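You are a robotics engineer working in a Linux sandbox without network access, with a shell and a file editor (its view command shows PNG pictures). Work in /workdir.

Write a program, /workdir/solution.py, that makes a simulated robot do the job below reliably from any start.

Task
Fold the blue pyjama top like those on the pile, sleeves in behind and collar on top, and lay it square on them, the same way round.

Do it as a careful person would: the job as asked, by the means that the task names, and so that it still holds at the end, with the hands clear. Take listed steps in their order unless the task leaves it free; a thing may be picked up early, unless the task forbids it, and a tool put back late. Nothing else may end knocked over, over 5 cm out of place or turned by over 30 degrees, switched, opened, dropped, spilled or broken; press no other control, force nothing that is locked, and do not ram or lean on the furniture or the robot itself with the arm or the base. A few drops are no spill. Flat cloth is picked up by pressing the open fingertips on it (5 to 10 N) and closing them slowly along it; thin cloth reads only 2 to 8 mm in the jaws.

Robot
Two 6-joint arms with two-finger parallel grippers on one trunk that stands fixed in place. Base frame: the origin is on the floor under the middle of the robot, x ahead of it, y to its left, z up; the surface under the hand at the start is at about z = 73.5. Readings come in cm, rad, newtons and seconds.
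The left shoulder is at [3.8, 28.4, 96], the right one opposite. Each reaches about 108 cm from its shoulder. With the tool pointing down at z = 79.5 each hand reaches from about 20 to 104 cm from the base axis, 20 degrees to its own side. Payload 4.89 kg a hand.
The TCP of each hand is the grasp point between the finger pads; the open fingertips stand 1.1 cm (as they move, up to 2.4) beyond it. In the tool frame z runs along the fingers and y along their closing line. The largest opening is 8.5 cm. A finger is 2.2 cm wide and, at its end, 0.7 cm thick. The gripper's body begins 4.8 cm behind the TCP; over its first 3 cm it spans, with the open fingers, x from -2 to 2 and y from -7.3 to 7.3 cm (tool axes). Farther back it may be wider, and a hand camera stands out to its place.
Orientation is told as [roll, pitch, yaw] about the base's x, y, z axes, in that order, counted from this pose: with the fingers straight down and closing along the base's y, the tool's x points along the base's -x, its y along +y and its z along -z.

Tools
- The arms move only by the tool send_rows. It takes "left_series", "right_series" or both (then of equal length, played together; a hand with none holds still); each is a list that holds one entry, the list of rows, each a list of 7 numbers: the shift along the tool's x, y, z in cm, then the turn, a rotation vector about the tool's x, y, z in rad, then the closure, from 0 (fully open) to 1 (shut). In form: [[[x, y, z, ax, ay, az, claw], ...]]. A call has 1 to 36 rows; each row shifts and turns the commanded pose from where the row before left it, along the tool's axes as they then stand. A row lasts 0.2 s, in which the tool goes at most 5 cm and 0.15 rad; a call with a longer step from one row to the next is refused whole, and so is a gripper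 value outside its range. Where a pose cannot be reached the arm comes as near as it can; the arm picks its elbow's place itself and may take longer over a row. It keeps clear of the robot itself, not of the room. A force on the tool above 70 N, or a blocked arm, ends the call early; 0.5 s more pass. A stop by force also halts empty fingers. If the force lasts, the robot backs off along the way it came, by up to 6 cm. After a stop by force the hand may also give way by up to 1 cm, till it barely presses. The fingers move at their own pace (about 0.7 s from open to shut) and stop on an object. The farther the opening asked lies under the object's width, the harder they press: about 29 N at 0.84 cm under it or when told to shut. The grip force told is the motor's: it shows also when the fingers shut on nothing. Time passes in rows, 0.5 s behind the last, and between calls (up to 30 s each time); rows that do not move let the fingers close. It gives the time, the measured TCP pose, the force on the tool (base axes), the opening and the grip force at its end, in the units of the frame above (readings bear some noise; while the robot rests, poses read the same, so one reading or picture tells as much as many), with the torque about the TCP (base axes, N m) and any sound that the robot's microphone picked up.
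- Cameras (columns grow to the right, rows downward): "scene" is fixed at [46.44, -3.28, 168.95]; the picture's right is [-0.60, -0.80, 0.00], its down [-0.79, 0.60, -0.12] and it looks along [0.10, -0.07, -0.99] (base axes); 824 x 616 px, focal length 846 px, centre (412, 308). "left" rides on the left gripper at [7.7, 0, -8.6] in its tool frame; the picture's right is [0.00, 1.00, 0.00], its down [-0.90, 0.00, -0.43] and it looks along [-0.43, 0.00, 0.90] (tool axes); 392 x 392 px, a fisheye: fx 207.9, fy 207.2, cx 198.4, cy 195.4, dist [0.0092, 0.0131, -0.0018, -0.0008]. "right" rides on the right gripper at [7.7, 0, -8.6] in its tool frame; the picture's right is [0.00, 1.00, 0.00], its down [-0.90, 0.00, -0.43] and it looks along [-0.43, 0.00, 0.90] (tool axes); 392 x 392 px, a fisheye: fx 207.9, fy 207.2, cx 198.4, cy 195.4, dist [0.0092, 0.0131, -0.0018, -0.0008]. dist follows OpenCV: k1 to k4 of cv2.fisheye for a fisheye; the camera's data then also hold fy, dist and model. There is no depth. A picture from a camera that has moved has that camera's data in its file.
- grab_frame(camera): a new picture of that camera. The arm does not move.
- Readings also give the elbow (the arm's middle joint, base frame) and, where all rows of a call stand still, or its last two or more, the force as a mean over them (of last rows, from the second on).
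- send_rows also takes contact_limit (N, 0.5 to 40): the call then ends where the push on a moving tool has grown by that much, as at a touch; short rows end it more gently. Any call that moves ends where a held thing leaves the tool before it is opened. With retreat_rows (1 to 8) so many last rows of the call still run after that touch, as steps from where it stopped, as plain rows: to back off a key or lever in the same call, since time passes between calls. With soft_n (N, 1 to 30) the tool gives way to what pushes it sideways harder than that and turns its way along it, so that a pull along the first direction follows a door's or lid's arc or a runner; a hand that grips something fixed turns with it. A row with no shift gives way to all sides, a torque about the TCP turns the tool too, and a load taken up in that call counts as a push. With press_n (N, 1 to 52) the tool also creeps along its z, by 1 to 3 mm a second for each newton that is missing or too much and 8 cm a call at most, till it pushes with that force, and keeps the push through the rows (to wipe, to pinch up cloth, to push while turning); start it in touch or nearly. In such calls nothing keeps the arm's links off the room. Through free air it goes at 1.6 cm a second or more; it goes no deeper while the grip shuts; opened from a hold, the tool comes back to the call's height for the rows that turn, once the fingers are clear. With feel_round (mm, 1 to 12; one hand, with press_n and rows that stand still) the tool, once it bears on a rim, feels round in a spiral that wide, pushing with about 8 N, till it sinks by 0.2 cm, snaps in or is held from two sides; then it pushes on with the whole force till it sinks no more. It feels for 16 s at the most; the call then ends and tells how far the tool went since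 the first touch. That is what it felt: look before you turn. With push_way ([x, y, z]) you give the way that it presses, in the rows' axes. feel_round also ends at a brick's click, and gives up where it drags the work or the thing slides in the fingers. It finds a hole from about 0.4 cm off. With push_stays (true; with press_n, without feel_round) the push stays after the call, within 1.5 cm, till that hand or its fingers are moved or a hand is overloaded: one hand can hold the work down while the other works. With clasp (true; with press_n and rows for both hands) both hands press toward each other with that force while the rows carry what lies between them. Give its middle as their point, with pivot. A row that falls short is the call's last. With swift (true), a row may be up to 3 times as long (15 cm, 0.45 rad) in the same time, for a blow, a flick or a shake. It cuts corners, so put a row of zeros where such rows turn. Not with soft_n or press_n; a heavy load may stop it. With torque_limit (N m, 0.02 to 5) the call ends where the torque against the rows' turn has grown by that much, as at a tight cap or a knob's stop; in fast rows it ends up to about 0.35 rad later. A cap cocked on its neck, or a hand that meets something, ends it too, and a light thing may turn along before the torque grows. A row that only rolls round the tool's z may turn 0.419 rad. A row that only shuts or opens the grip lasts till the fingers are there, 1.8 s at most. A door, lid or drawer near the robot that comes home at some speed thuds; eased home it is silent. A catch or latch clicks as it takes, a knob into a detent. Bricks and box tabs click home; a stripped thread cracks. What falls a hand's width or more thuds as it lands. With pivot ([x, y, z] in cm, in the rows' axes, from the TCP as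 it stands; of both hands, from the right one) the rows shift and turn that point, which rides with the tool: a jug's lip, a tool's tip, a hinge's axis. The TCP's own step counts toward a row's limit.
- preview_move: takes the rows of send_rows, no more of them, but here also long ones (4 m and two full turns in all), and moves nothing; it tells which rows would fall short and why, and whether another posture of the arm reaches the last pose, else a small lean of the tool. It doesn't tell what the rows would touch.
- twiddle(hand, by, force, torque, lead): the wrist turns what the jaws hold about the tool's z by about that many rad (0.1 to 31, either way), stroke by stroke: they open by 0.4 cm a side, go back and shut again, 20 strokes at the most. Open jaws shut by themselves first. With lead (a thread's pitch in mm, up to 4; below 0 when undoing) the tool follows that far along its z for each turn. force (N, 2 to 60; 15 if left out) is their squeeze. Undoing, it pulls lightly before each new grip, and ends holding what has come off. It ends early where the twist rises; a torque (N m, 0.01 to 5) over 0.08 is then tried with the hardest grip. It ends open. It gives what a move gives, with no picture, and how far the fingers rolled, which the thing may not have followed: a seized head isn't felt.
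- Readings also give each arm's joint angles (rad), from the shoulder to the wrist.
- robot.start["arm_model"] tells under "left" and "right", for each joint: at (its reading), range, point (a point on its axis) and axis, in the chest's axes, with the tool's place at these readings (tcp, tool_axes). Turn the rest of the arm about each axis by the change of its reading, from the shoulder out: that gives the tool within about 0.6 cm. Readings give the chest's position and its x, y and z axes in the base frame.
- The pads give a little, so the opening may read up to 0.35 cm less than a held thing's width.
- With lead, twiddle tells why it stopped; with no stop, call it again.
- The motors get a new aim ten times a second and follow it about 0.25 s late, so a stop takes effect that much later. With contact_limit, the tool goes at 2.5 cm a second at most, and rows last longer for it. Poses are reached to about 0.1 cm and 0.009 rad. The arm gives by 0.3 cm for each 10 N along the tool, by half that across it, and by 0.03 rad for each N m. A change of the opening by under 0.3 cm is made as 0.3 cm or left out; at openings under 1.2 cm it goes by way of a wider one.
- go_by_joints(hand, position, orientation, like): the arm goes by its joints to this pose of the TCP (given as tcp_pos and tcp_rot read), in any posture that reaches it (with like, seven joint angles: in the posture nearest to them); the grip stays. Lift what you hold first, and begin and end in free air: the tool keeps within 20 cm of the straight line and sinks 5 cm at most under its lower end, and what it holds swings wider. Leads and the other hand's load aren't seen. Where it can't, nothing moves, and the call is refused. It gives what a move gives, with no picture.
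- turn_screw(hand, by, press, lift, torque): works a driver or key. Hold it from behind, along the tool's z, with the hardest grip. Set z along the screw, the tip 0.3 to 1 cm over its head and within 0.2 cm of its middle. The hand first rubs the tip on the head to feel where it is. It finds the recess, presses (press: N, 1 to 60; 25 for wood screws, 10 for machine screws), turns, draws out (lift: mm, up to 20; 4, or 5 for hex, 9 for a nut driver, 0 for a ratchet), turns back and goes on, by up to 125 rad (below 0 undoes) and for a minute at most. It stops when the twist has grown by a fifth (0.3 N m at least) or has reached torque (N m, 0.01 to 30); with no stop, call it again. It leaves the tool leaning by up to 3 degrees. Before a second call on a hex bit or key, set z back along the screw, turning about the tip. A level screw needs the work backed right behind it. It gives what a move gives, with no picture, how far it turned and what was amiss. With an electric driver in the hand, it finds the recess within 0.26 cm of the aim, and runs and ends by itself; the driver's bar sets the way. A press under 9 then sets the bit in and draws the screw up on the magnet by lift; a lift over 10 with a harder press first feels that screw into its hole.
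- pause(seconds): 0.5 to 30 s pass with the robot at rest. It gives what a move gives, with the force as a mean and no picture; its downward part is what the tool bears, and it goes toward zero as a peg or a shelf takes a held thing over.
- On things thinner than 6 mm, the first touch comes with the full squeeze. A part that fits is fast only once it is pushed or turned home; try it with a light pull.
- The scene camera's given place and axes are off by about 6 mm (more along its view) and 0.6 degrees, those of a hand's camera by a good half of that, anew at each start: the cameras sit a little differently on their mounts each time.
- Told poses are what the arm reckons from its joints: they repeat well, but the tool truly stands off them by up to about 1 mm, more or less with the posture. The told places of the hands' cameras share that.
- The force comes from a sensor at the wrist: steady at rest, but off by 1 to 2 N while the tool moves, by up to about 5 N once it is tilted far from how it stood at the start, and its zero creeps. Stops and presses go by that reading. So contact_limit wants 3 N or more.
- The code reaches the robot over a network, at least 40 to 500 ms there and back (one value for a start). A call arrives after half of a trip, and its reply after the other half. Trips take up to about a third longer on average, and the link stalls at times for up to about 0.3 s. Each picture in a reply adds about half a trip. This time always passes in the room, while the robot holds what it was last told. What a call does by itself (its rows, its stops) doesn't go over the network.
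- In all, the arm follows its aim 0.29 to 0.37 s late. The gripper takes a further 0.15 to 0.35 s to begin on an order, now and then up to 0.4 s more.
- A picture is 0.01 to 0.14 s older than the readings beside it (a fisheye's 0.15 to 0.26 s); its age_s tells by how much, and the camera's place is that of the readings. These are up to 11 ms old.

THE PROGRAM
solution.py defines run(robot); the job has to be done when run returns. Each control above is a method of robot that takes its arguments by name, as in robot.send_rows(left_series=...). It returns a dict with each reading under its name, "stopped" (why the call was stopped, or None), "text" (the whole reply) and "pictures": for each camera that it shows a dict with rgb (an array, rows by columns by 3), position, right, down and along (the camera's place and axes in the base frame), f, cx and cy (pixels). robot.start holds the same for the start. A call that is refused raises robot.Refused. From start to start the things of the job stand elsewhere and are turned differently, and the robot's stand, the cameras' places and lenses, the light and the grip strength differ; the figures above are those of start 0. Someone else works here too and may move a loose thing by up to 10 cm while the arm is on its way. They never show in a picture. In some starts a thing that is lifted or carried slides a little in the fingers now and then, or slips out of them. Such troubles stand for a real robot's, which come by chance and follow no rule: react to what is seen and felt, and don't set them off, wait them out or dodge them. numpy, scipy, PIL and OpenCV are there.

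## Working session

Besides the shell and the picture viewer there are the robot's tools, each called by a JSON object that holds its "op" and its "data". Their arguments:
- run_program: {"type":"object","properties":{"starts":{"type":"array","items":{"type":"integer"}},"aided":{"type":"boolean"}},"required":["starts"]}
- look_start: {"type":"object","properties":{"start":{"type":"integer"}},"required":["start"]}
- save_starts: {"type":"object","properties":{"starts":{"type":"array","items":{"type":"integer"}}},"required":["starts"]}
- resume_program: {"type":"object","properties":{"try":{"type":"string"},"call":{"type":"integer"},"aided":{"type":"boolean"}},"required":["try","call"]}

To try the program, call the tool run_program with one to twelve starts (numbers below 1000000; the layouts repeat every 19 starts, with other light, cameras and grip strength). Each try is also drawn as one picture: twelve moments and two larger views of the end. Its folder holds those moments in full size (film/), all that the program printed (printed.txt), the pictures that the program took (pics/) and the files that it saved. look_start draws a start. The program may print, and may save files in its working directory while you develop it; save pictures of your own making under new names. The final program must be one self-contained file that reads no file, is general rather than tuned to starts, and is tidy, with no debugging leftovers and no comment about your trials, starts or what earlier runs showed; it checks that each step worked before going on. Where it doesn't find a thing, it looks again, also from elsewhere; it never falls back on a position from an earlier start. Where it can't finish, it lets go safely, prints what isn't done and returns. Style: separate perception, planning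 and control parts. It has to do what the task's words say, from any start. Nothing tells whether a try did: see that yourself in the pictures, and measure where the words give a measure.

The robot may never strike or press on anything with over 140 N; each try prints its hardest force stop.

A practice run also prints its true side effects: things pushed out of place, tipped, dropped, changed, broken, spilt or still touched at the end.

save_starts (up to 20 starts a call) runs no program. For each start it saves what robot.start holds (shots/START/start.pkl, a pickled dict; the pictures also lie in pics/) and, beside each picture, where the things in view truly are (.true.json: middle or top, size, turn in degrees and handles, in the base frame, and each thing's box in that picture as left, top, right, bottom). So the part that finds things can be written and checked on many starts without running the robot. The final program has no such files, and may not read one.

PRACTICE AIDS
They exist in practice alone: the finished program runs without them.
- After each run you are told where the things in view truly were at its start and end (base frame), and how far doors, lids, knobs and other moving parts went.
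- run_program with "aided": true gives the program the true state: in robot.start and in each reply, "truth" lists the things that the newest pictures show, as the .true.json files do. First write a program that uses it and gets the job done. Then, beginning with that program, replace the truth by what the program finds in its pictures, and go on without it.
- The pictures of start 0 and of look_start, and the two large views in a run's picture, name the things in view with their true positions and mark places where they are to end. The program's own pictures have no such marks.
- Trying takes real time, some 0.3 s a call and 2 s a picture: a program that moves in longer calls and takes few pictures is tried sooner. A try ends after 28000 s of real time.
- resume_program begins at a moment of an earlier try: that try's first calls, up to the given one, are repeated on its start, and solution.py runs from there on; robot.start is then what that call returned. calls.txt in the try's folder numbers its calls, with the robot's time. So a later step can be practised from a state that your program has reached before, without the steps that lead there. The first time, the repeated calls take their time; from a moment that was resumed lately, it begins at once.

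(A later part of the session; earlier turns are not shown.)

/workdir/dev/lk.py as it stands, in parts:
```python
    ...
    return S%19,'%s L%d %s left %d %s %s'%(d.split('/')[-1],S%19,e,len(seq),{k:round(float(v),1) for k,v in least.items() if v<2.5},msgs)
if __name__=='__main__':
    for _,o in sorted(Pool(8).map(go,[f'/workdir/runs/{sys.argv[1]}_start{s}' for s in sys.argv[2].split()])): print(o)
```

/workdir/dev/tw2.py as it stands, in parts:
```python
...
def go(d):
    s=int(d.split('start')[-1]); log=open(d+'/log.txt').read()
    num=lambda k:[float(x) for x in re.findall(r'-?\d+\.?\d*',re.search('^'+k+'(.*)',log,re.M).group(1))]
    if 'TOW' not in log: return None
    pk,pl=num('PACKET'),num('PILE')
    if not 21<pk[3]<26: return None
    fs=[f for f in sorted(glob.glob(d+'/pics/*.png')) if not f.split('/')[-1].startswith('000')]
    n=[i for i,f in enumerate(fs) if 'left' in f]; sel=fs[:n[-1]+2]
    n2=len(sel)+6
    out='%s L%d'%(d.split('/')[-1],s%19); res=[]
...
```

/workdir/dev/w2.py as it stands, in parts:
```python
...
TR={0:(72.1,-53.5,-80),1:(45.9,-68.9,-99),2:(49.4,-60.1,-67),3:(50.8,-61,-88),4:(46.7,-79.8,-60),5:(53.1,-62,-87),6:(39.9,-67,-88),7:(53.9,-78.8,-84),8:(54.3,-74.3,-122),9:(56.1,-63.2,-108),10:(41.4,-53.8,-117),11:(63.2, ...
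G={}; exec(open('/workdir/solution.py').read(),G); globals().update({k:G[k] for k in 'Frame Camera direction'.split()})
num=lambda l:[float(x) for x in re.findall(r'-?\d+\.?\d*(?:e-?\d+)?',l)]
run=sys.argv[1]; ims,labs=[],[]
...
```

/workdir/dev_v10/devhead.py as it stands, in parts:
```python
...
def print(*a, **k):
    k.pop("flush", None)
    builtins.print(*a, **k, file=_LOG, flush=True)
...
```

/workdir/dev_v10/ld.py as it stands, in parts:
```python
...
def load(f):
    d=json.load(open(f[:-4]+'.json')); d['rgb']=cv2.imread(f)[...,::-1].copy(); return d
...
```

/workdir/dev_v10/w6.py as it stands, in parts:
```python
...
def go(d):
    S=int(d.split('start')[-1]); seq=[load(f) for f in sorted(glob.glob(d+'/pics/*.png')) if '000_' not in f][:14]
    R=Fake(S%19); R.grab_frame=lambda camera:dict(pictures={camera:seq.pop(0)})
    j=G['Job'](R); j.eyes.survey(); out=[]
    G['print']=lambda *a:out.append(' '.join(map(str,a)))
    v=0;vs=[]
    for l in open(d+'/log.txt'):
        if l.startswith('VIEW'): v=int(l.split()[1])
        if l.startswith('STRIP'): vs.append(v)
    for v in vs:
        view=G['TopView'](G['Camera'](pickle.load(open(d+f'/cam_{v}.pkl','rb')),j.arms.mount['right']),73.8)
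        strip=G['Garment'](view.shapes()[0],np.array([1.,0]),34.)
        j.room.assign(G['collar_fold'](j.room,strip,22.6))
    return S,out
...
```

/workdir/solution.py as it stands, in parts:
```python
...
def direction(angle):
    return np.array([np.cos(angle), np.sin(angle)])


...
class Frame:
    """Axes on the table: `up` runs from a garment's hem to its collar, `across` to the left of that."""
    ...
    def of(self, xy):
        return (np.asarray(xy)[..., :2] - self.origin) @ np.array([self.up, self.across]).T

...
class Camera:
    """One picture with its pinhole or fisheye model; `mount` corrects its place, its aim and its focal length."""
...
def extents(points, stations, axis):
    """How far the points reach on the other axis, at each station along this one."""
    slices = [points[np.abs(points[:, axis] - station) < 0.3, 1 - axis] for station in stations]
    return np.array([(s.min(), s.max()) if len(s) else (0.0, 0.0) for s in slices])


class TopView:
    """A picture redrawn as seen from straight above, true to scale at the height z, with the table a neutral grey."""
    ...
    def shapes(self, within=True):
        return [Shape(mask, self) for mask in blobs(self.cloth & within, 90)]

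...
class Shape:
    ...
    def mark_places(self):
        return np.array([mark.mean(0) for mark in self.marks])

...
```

View /workdir/v/a.jpg

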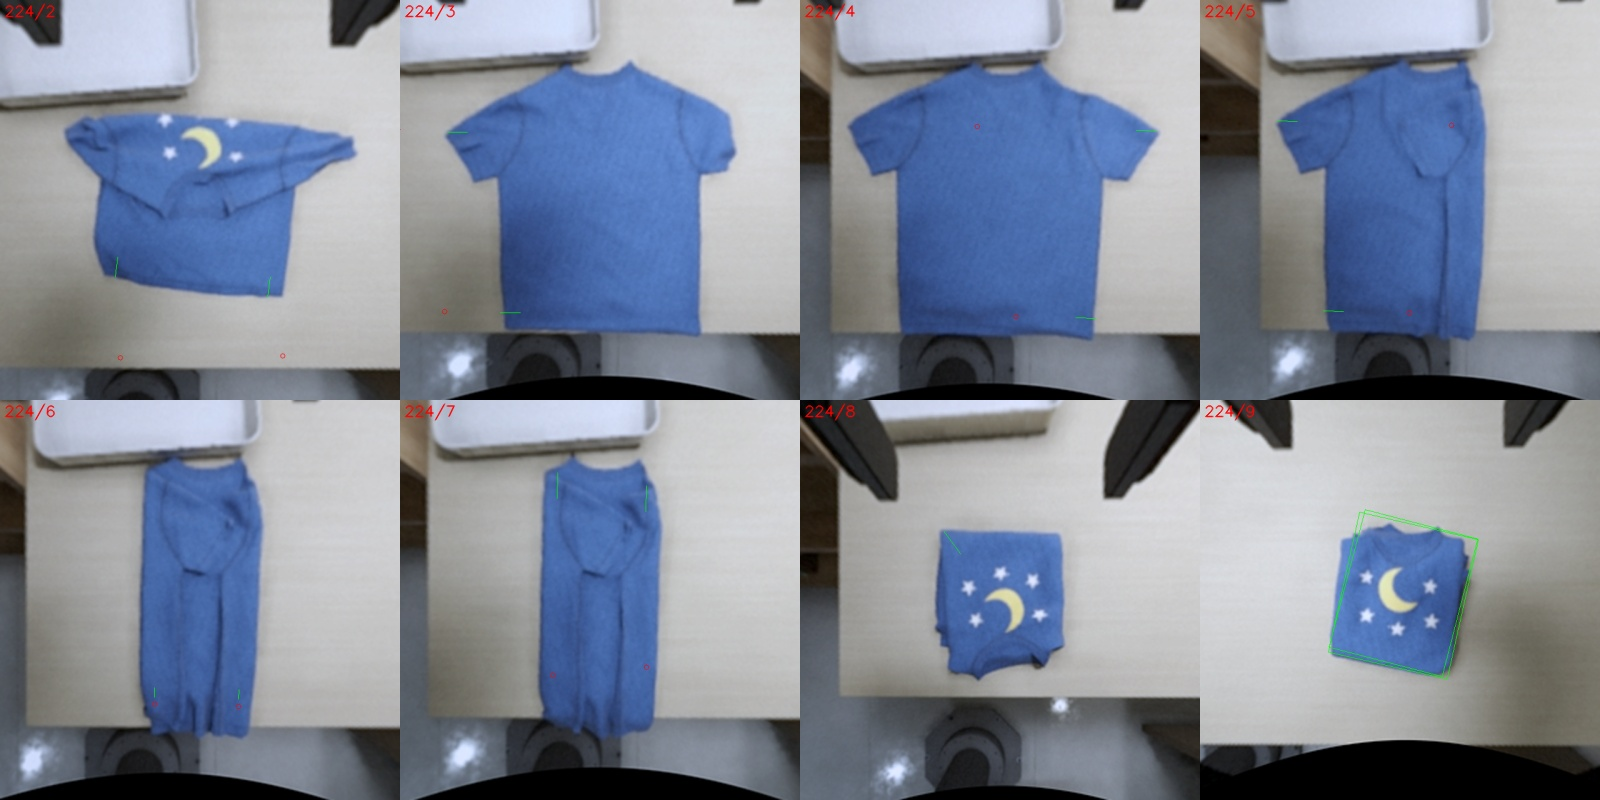

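View /workdir/v/b.jpg

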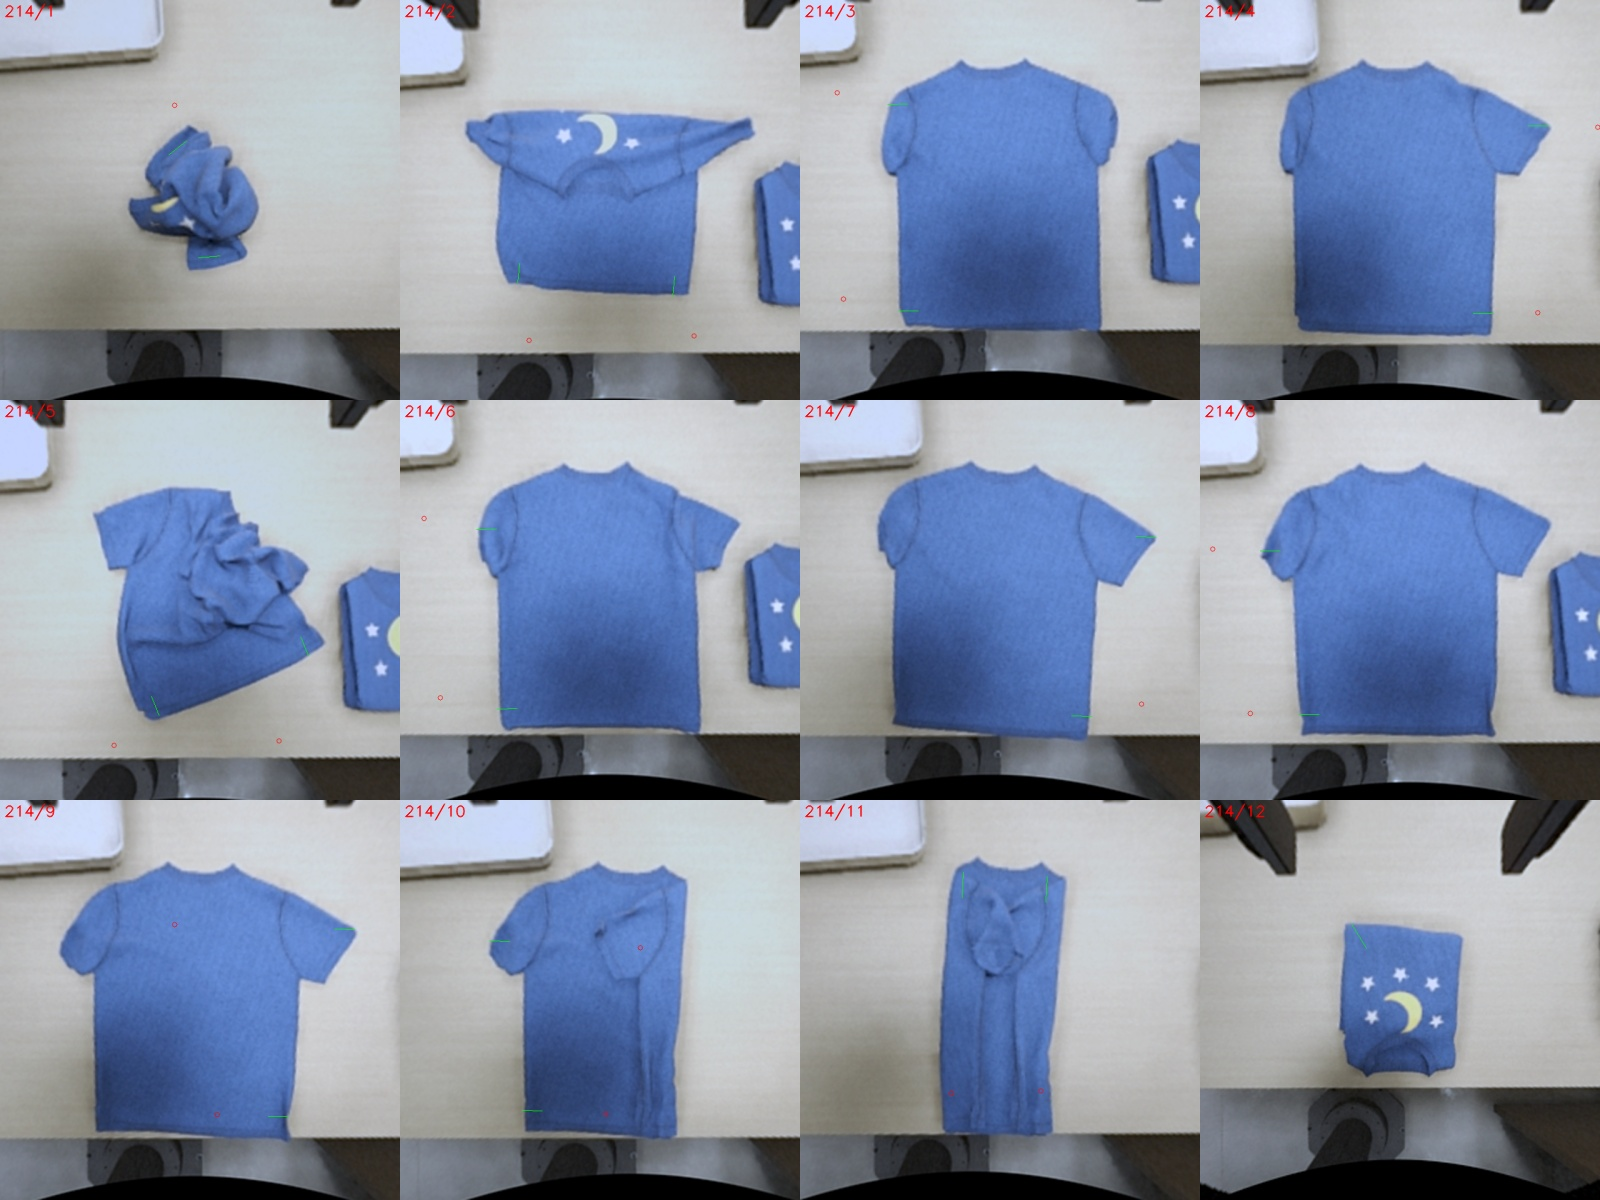

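```bash
cd /workdir/dev; cat > st.py <<'E'
# placement errors of all runs against features of the tow
import sys,cv2,numpy as np,os,pickle,re,glob
G={}; exec(open('/workdir/solution.py').read(),G); globals().update({k:G[k] for k in 'Frame Camera direction TopView Garment heading wrap extents'.split()})
src=open('w2.py').read(); exec(src[src.index('TR='):src.index('G={}')])
num=lambda l:[float(x) for x in re.findall(r'-?\d+\.?\d*(?:e-?\d+)?',l)]
def go(d):
    s=int(d.split('start')[-1]); v=0; got=[]; pk=None; n=0
    for l in open(d+'/log.txt'):
        if l.startswith('VIEW'): v=int(l.split()[1])
        if l.startswith('MOUNT'): m=np.array(num(l)[1:8])/[1,1,1,57,57,57,100]
        if l.startswith('PACKET') and not got: pk=num(l); pv=v
        if l.startswith('TOW') and not got: tw=num(l)
        if l.startswith('INJECT'): n+=1
        if l.startswith('STACK'): got.append((v,l))
    if not got or n or 'miss' not in got[0][1]: return None
    t=TR[s%19]; F=Frame(t[:2],direction(np.radians(t[2]+90)))
    def shape(v,z,c): return min(TopView(Camera(pickle.load(open(d+f'/cam_{v}.pkl','rb')),m),z).shapes(),key=lambda q:np.linalg.norm(q.centre-c))
    a=shape(got[0][0],78.7,F.origin); b=shape(pv,75.0,np.array(pk[:2])-(11,0)); B=Frame(pk[:2],direction(pk[2]))
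    def pr(q,f):
        p=f.of(q.mark_places())
        if len(p)!=6: return None
        st=p[1:][np.argsort(p[1:,1])]; lo=st[np.argsort(st[:,0])]; up=sorted(lo[3:],key=lambda x:x[1]); mid=sorted(lo[1:3],key=lambda x:x[1])
        w=(up[1]-up[0])+(mid[1]-mid[0]); return np.degrees(np.arctan2(-w[0],w[1])),p[1:].mean(0)
    A,P=pr(a,F),pr(b,B)
    if not A or not P: return None
    e=extents(F.of(a.points),[-9,7],0); cols=extents(F.of(a.points),[-6,6],1); e0=extents(B.of(b.points),[2.5,18.5],0)
    return [s%19,int(d.split('/')[-1][:3]),s,P[0],P[1][1],A[0],A[1][1],e[0,0],e[0,1],e[1,0],e[1,1],cols[0,0],cols[1,0],tw[0],tw[4],tw[5],tw[-2],tw[-1],pk[3],pk[4],e0[1].mean()-e0[0].mean()]
if __name__=='__main__':
    from multiprocessing import Pool
    R=np.array(sorted(filter(None,Pool(8).map(go,sorted(glob.glob('/workdir/runs/02[4-9]_start*')+glob.glob('/workdir/runs/03*_start*'))))))
    np.save('/tmp/st.npy',R); np.set_printoptions(precision=1,suppress=True,linewidth=220,threshold=99999)
    print('L run s | pk turn, pk marks y | turn, marks y | foldR foldL topR topL | bottomR bottomL | cost lag14 lag21 lever trim L w skew'); print(R)
E
python3 st.py
```

```text
L run s | pk turn, pk marks y | turn, marks y | foldR foldL topR topL | bottomR bottomL | cost lag14 lag21 lever trim L w skew
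[[  0.   25.  152.    1.2  -0.3   1.9  -1.6  -9.9   8.2  -9.6   8.6 -11.7 -11.6   7.8   2.5   8.4  32.3  -1.3  23.4  18.2   0.1]
 [  0.   26.  171.   -0.1  -0.1   0.4  -1.1  -9.9   8.8  -9.6  10.  -11.9 -11.2   7.1   2.1   7.1  33.5  -1.1  23.8  19.2   0.1]
 [  1.   25.  153.    1.1  -0.6   4.2  -1.2 -10.4   8.8  -9.3  11.7 -12.3 -12.4   5.2   1.2   4.   33.6  -0.6  23.8  19.2  -0.1]
 [  1.   26.  172.    0.6  -0.    0.8  -1.2  -9.6   8.6  -9.5  10.  -11.7 -11.5   5.4   1.3   4.5  33.   -0.7  23.4  18.6   0.7]
 [  1.   29.  210.    1.9   0.2   0.3  -0.4  -8.8   9.   -9.1  10.  -10.9 -11.    5.6   1.1   3.9  32.7  -0.6  23.2  18.3   0.1]
 [  2.   25.  154.   -1.   -0.1  -3.   -1.6 -10.1   8.7 -10.5   9.5 -11.4 -10.8   8.4   1.6   5.4  33.5  -0.8  23.2  18.8  -0.1]
 [  2.   26.  173.    0.4   0.1  -2.2  -1.8 -10.1   8.2  -9.9   9.1 -11.9 -11.6   7.1   1.7   5.5  32.4  -0.8  23.7  18.4   0.1]
 [  2.   29.  211.   -1.4   0.1   0.8  -0.1  -8.6   9.5  -8.6  10.  -11.8 -11.4   9.    1.7   5.7  32.4  -0.9  23.4  18.2  -0.5]
 [  3.   25.  155.   -0.   -0.5  -4.5  -2.  -10.1   9.3 -10.7   8.8 -11.2 -10.2   7.1   1.7   5.7  33.7  -0.8  23.   18.7  -0. ]
 [  3.   27.  174.    1.9  -0.3   2.1  -0.9  -9.1   8.9  -8.7   9.8 -11.6 -11.6   6.9   1.7   5.6  31.6  -0.9  23.5  17.8  -0.1]
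 [  3.   29.  212.    3.8  -0.3  -2.8  -1.3  -9.1   9.5 -10.3   8.8 -11.2 -10.4   6.7   1.8   6.   32.6  -0.9  23.5  18.4   0.4]
 [  4.   24.  118.    1.3  -0.1   0.4  -1.   -9.4   8.6  -9.8   9.3 -11.3 -11.3   4.8   0.6   1.9  33.2  -0.3  23.3  18.6   0.1]
 [  4.   25.  156.    0.9   0.4  -0.4  -1.  -10.    9.  -10.4   9.5 -11.1 -10.8   5.8   0.5   1.7  35.5  -0.3  22.7  19.6   0.3]
 [  4.   27.  175.    3.2   0.5  -3.9  -0.8  -9.9   9.3 -10.5   8.9 -11.5 -10.4   4.5   0.6   1.9  32.8  -0.3  23.6  18.7   0.1]
 [  4.   29.  213.    0.5   0.2   2.6  -0.2  -9.4   9.5  -8.6  10.9 -12.  -12.3   5.2   0.6   2.1  32.4  -0.3  24.5  19.    0.3]
 [  4.   29.  232.    1.3   0.4  -3.7  -1.   -9.9   9.5 -10.5   8.7 -12.  -11.    4.4   0.6   2.   32.1  -0.3  24.2  18.6   0.6]
 [  4.   29.  251.    1.6   0.5  -3.9  -0.6  -9.5   9.7 -10.8   9.1 -11.1 -10.1   5.2   0.6   2.1  32.9  -0.3  23.9  18.9  -0.2]
 [  5.   25.  157.    2.6  -0.1   0.7  -1.3 -10.    8.9 -10.2   9.6 -11.4 -11.4   5.3   1.3   4.4  33.   -0.7  23.7  18.8  -0.1]
 [  5.   27.  176.    1.3   0.1  -0.7  -0.8  -8.8   8.9  -9.6   9.5 -11.2 -11.    6.    1.5   5.   33.5  -0.8  23.2  18.7   0.3]
 [  5.   28.  195.    1.6   0.3  -5.3  -1.4  -9.2   8.7 -10.2   8.3 -12.  -11.    6.3   1.5   5.   30.7  -0.8  24.2  17.8   0.2]
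 [  5.   29.  214.    0.9   0.3   1.4   0.3  -8.8   9.3  -8.   10.7 -11.2 -11.4   5.7   1.4   4.7  32.2  -0.8  23.3  18.1   0.4]
 [  6.   24.  120.    1.3   0.1  -0.2  -1.2  -9.9   9.1 -10.5   9.4 -11.9 -11.5   4.8   0.9   3.1  33.6  -0.5  23.5  19.1   0.2]
 [  6.   27.  177.    0.3  -0.1   3.6  -0.4  -9.5   9.1  -9.1  10.6 -11.7 -11.9   5.    1.1   3.8  33.   -0.6  23.5  18.7   0. ]
 [  6.   28.  196.    4.4  -0.6  -7.7  -2.4 -10.1   9.3 -11.5   7.8 -11.9 -11.1   5.6   1.3   4.2  33.5  -0.7  23.7  19.1   0.2]
 [  6.   29.  215.    2.4   0.3  -2.   -0.8  -8.9   8.9  -9.7   8.6 -11.5 -11.1   5.5   0.9   3.2  32.   -0.5  23.5  18.1   0.1]
 [  7.   24.  121.    3.4   0.3   1.9  -0.3  -9.5   9.4  -9.4  10.1 -12.  -11.6  10.2   1.4   4.6  32.8  -0.7  24.1  19.    0.7]
 [  7.   24.  140.    0.1   0.5  -3.6  -0.7  -9.1   9.  -10.2   9.3 -10.6 -10.1   5.6   1.2   4.2  34.   -0.7  22.9  18.8   0.3]
 [  7.   25.  159.    3.2  -0.2   0.6  -1.2 -10.7   9.4 -10.4   9.5 -10.8 -10.4   9.8   1.4   4.6  35.2  -0.7  22.3  19.1   0.2]
 [  7.   27.  178.    2.4   0.3   5.6   0.3  -8.7   9.4  -8.   11.3 -11.4 -11.8   5.2   1.4   4.7  32.5  -0.7  23.8  18.6   0.4]
 [  7.   29.  216.    3.1  -0.2   1.8  -1.2  -9.7   9.   -9.8  10.3 -11.8 -11.6   5.5   1.3   4.3  34.   -0.6  24.   19.7   0.6]
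 [  7.   29.  235.    3.2  -0.1   4.8  -0.3  -9.5   9.2  -8.2  10.9 -11.4 -12.    5.    1.3   4.5  32.3  -0.7  24.2  18.8   0.8]
 [  8.   24.  122.   -0.8  -0.5  -0.6  -1.5 -10.    9.1 -10.2  10.3 -11.1 -10.7   9.8   2.2   7.4  34.1  -1.2  23.1  19.    0.3]
 [  8.   24.  141.    3.5   0.1   2.8  -0.7 -10.    9.4  -9.6  10.  -11.  -10.9   7.2   2.1   6.8  34.   -1.   23.2  19.1   0.4]
 [  8.   25.  160.   -0.4  -0.5  -2.9  -2.2 -11.    8.8 -10.7   8.4 -12.  -11.3   6.3   2.    6.6  32.5  -1.   24.2  18.9   0. ]
 [  8.   27.  179.    4.7   0.4   5.   -0.1  -9.4   9.2  -8.6  10.2 -12.  -12.1   6.8   2.    6.6  33.2  -1.   23.7  18.9   1. ]
 [  9.   25.  161.   -1.2   0.   -0.9  -1.9 -11.5   8.4 -11.2  10.2 -11.1 -10.8  13.2   6.5  20.8  35.6  -3.   22.3  19.3  -0.3]
 [  9.   27.  180.    0.2  -0.1   0.8  -0.7  -9.8   9.1  -9.2  10.7 -12.1 -12.2  14.5  10.5  31.9  32.5  -4.4  24.3  18.9   0.2]
 [ 10.   24.  124.    2.9   0.4   7.    0.2  -9.5   9.   -8.2  11.1 -11.4 -12.6   8.5   2.    6.7  32.6  -1.   23.2  18.2   0.2]
 [ 10.   26.  162.    1.8  -0.7   4.3  -1.8 -10.2   8.3  -9.4  10.2 -12.3 -12.7   8.9   2.    6.6  32.4  -1.   23.6  18.4   0.3]
 [ 10.   27.  181.    0.3   0.1   1.6  -0.5  -8.9   8.5  -9.4   9.4 -12.1 -12.5  10.1   2.2   7.3  30.6  -1.1  24.4  17.8  -0.1]
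 [ 11.   24.  125.    0.3  -0.3   0.4  -1.4 -10.7   9.3 -10.    9.8 -11.7 -11.1   5.2   1.6   5.3  33.8  -0.8  23.6  19.3   0.3]
 [ 11.   26.  163.    1.    0.1   0.5  -1.1  -9.7   9.1  -9.4  10.4 -11.7 -11.7   5.5   1.7   5.5  33.1  -0.8  23.7  18.9   0.4]
 [ 11.   27.  182.    2.5   0.2  -1.7  -0.7  -9.7   9.1  -9.6   9.4 -11.5 -10.9   5.6   1.6   5.2  34.1  -0.8  22.9  18.9   1. ]
 [ 12.   24.  126.    2.4   0.3   0.9  -0.7 -10.1   9.5  -9.2  10.2 -13.  -12.2   5.5   1.1   3.8  33.5  -0.6  24.6  19.8   0.4]
 [ 12.   26.  164.    5.1   0.7  -0.7  -1.4  -9.9   8.3 -10.5   8.5 -11.7 -10.8   5.4   1.2   4.1  32.1  -0.7  24.3  18.7   1.1]
 [ 12.   27.  183.    2.    0.7   1.8  -0.3  -9.4   8.9  -9.    9.7 -11.8 -11.8   6.3   1.5   5.   32.5  -0.7  23.9  18.6   0.4]
 [ 13.   26.  165.   -0.4  -0.3  -1.8  -1.8 -10.4   8.9 -10.4   9.4 -11.5 -11.5   5.2   1.2   3.9  33.6  -0.6  23.2  18.8  -0.1]
 [ 13.   27.  184.    1.7  -0.2  -1.5  -1.2  -9.2   8.7  -9.3   8.8 -11.3 -11.2  18.8   9.4  29.4  31.1  -4.2  23.4  17.5   0.5]
 [ 14.   26.  166.    1.    0.1  -7.2  -1.8 -10.    9.1 -10.8   8.6 -11.6 -10.1  11.8   0.7   2.3  33.4  -0.3  23.7  19.    0. ]
 [ 14.   27.  185.    2.1  -0.    1.9  -0.1  -8.9   9.8  -8.3  11.  -11.9 -12.1  13.    0.9   3.1  32.9  -0.4  23.9  18.9   0.1]
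 [ 15.   24.  129.    4.3   0.1   1.2  -1.8 -10.9   8.6 -11.1   9.7 -11.5 -11.1  23.1   3.3  11.   35.2  -1.7  23.5  20.    1.1]
 [ 15.   26.  167.    4.    0.1   1.5  -1.3 -10.4   8.6 -10.1   9.5 -11.5 -11.4  23.2   3.7  12.2  33.   -1.8  23.7  18.8   0.8]
 [ 15.   29.  224.    6.6   0.6   8.2   0.3  -9.8   9.2  -8.2   9.6 -11.4 -12.   25.9  10.5  32.2  35.1  -4.5  22.9  19.5   0.3]
 [ 16.   24.  130.   -3.4  -0.3  -3.8  -1.3 -10.4   8.9 -10.3  10.8 -11.7 -11.4   7.    2.1   6.9  33.4  -1.1  23.6  19.    0.2]
 [ 16.   26.  168.    3.1  -0.7   1.3  -1.9 -10.    8.2  -9.3   9.2 -11.1 -11.4   7.7   1.9   6.3  32.1  -1.   23.2  17.9  -0.1]
 [ 17.   25.  150.    3.1   0.2   5.3  -0.4  -9.8   9.2  -8.7  11.4 -11.3 -11.7   6.    1.4   4.7  35.7  -0.7  22.8  19.8   1. ]
 [ 17.   26.  169.    2.6  -0.1  -4.1  -2.   -9.8   9.  -10.5   8.8 -11.9 -11.1   5.9   1.3   4.4  32.3  -0.7  23.7  18.4   0.4]
 [ 18.   24.  132.    3.2   1.   -1.1  -0.5  -9.8  10.1 -10.4  10.1 -11.5 -10.8  16.5  10.3  31.6  34.9  -4.5  23.8  20.1   0.8]
 [ 18.   25.  151.   -0.4   0.2   2.6  -0.2  -9.8   9.7  -8.3  11.7 -11.8 -11.8  20.4  11.6  34.9  35.5  -5.   23.4  20.2   0.8]
 [ 18.   26.  170.    6.8  -0.2  -2.5  -2.8 -11.    8.9 -11.4   8.6 -11.7 -10.6  16.5   7.3  23.1  34.1  -3.3  23.2  19.1   0.5]
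 [ 18.   29.  227.    1.6  -0.9   0.5  -0.9 -10.    9.7  -9.   11.2 -12.3 -11.8  20.1   8.   24.9  32.2  -3.6  24.3  18.8   0.6]]
```

```bash
cd /workdir; cmp solution.py sol_029.py && echo same; wc -l solution.py; ls; ls dev
```

```text
same
1638 solution.py
__pycache__
dev
dev_v10
dev_v3
dev_v4
dev_v5
dev_v6
dev_v8
dev_v9
pics
runs
shots
sol_025.py
sol_027.py
sol_029.py
solution.py
start0
v
a_geom.py
b_see.py
c_plan.py
d_ctl.py
devhead.py
e10.py
e8.py
e9.py
e_job.py
ed.py
fake.py
fin.sh
ld.py
lk.py
mk.sh
old
ortho.py
p1.py
p2.py
p3.py
p4.py
p5.py
p6.py
p7.py
p8.py
pk.py
q1.py
rows.py
rp.py
s1.py
sheet.py
smoke.py
st.py
t10.py
t11.py
t2.py
t3.py
t4.py
t5.py
t6.py
t7.py
t8.py
t9.py
tail.py
th.py
th2.py
tow.pkl
tr.py
tub.py
tw.py
tw2.py
u1.py
u2.py
u3.py
u4.py
u5.py
u6.py
u7.py
u8.py
v1.py
v2.py
v3.py
w1.py
w2.py
w3.py
w4.py
w5.py
w6.py
w7.py
w8.py
w9.py
x_5.py
x_prev.py
x_tow.py
```

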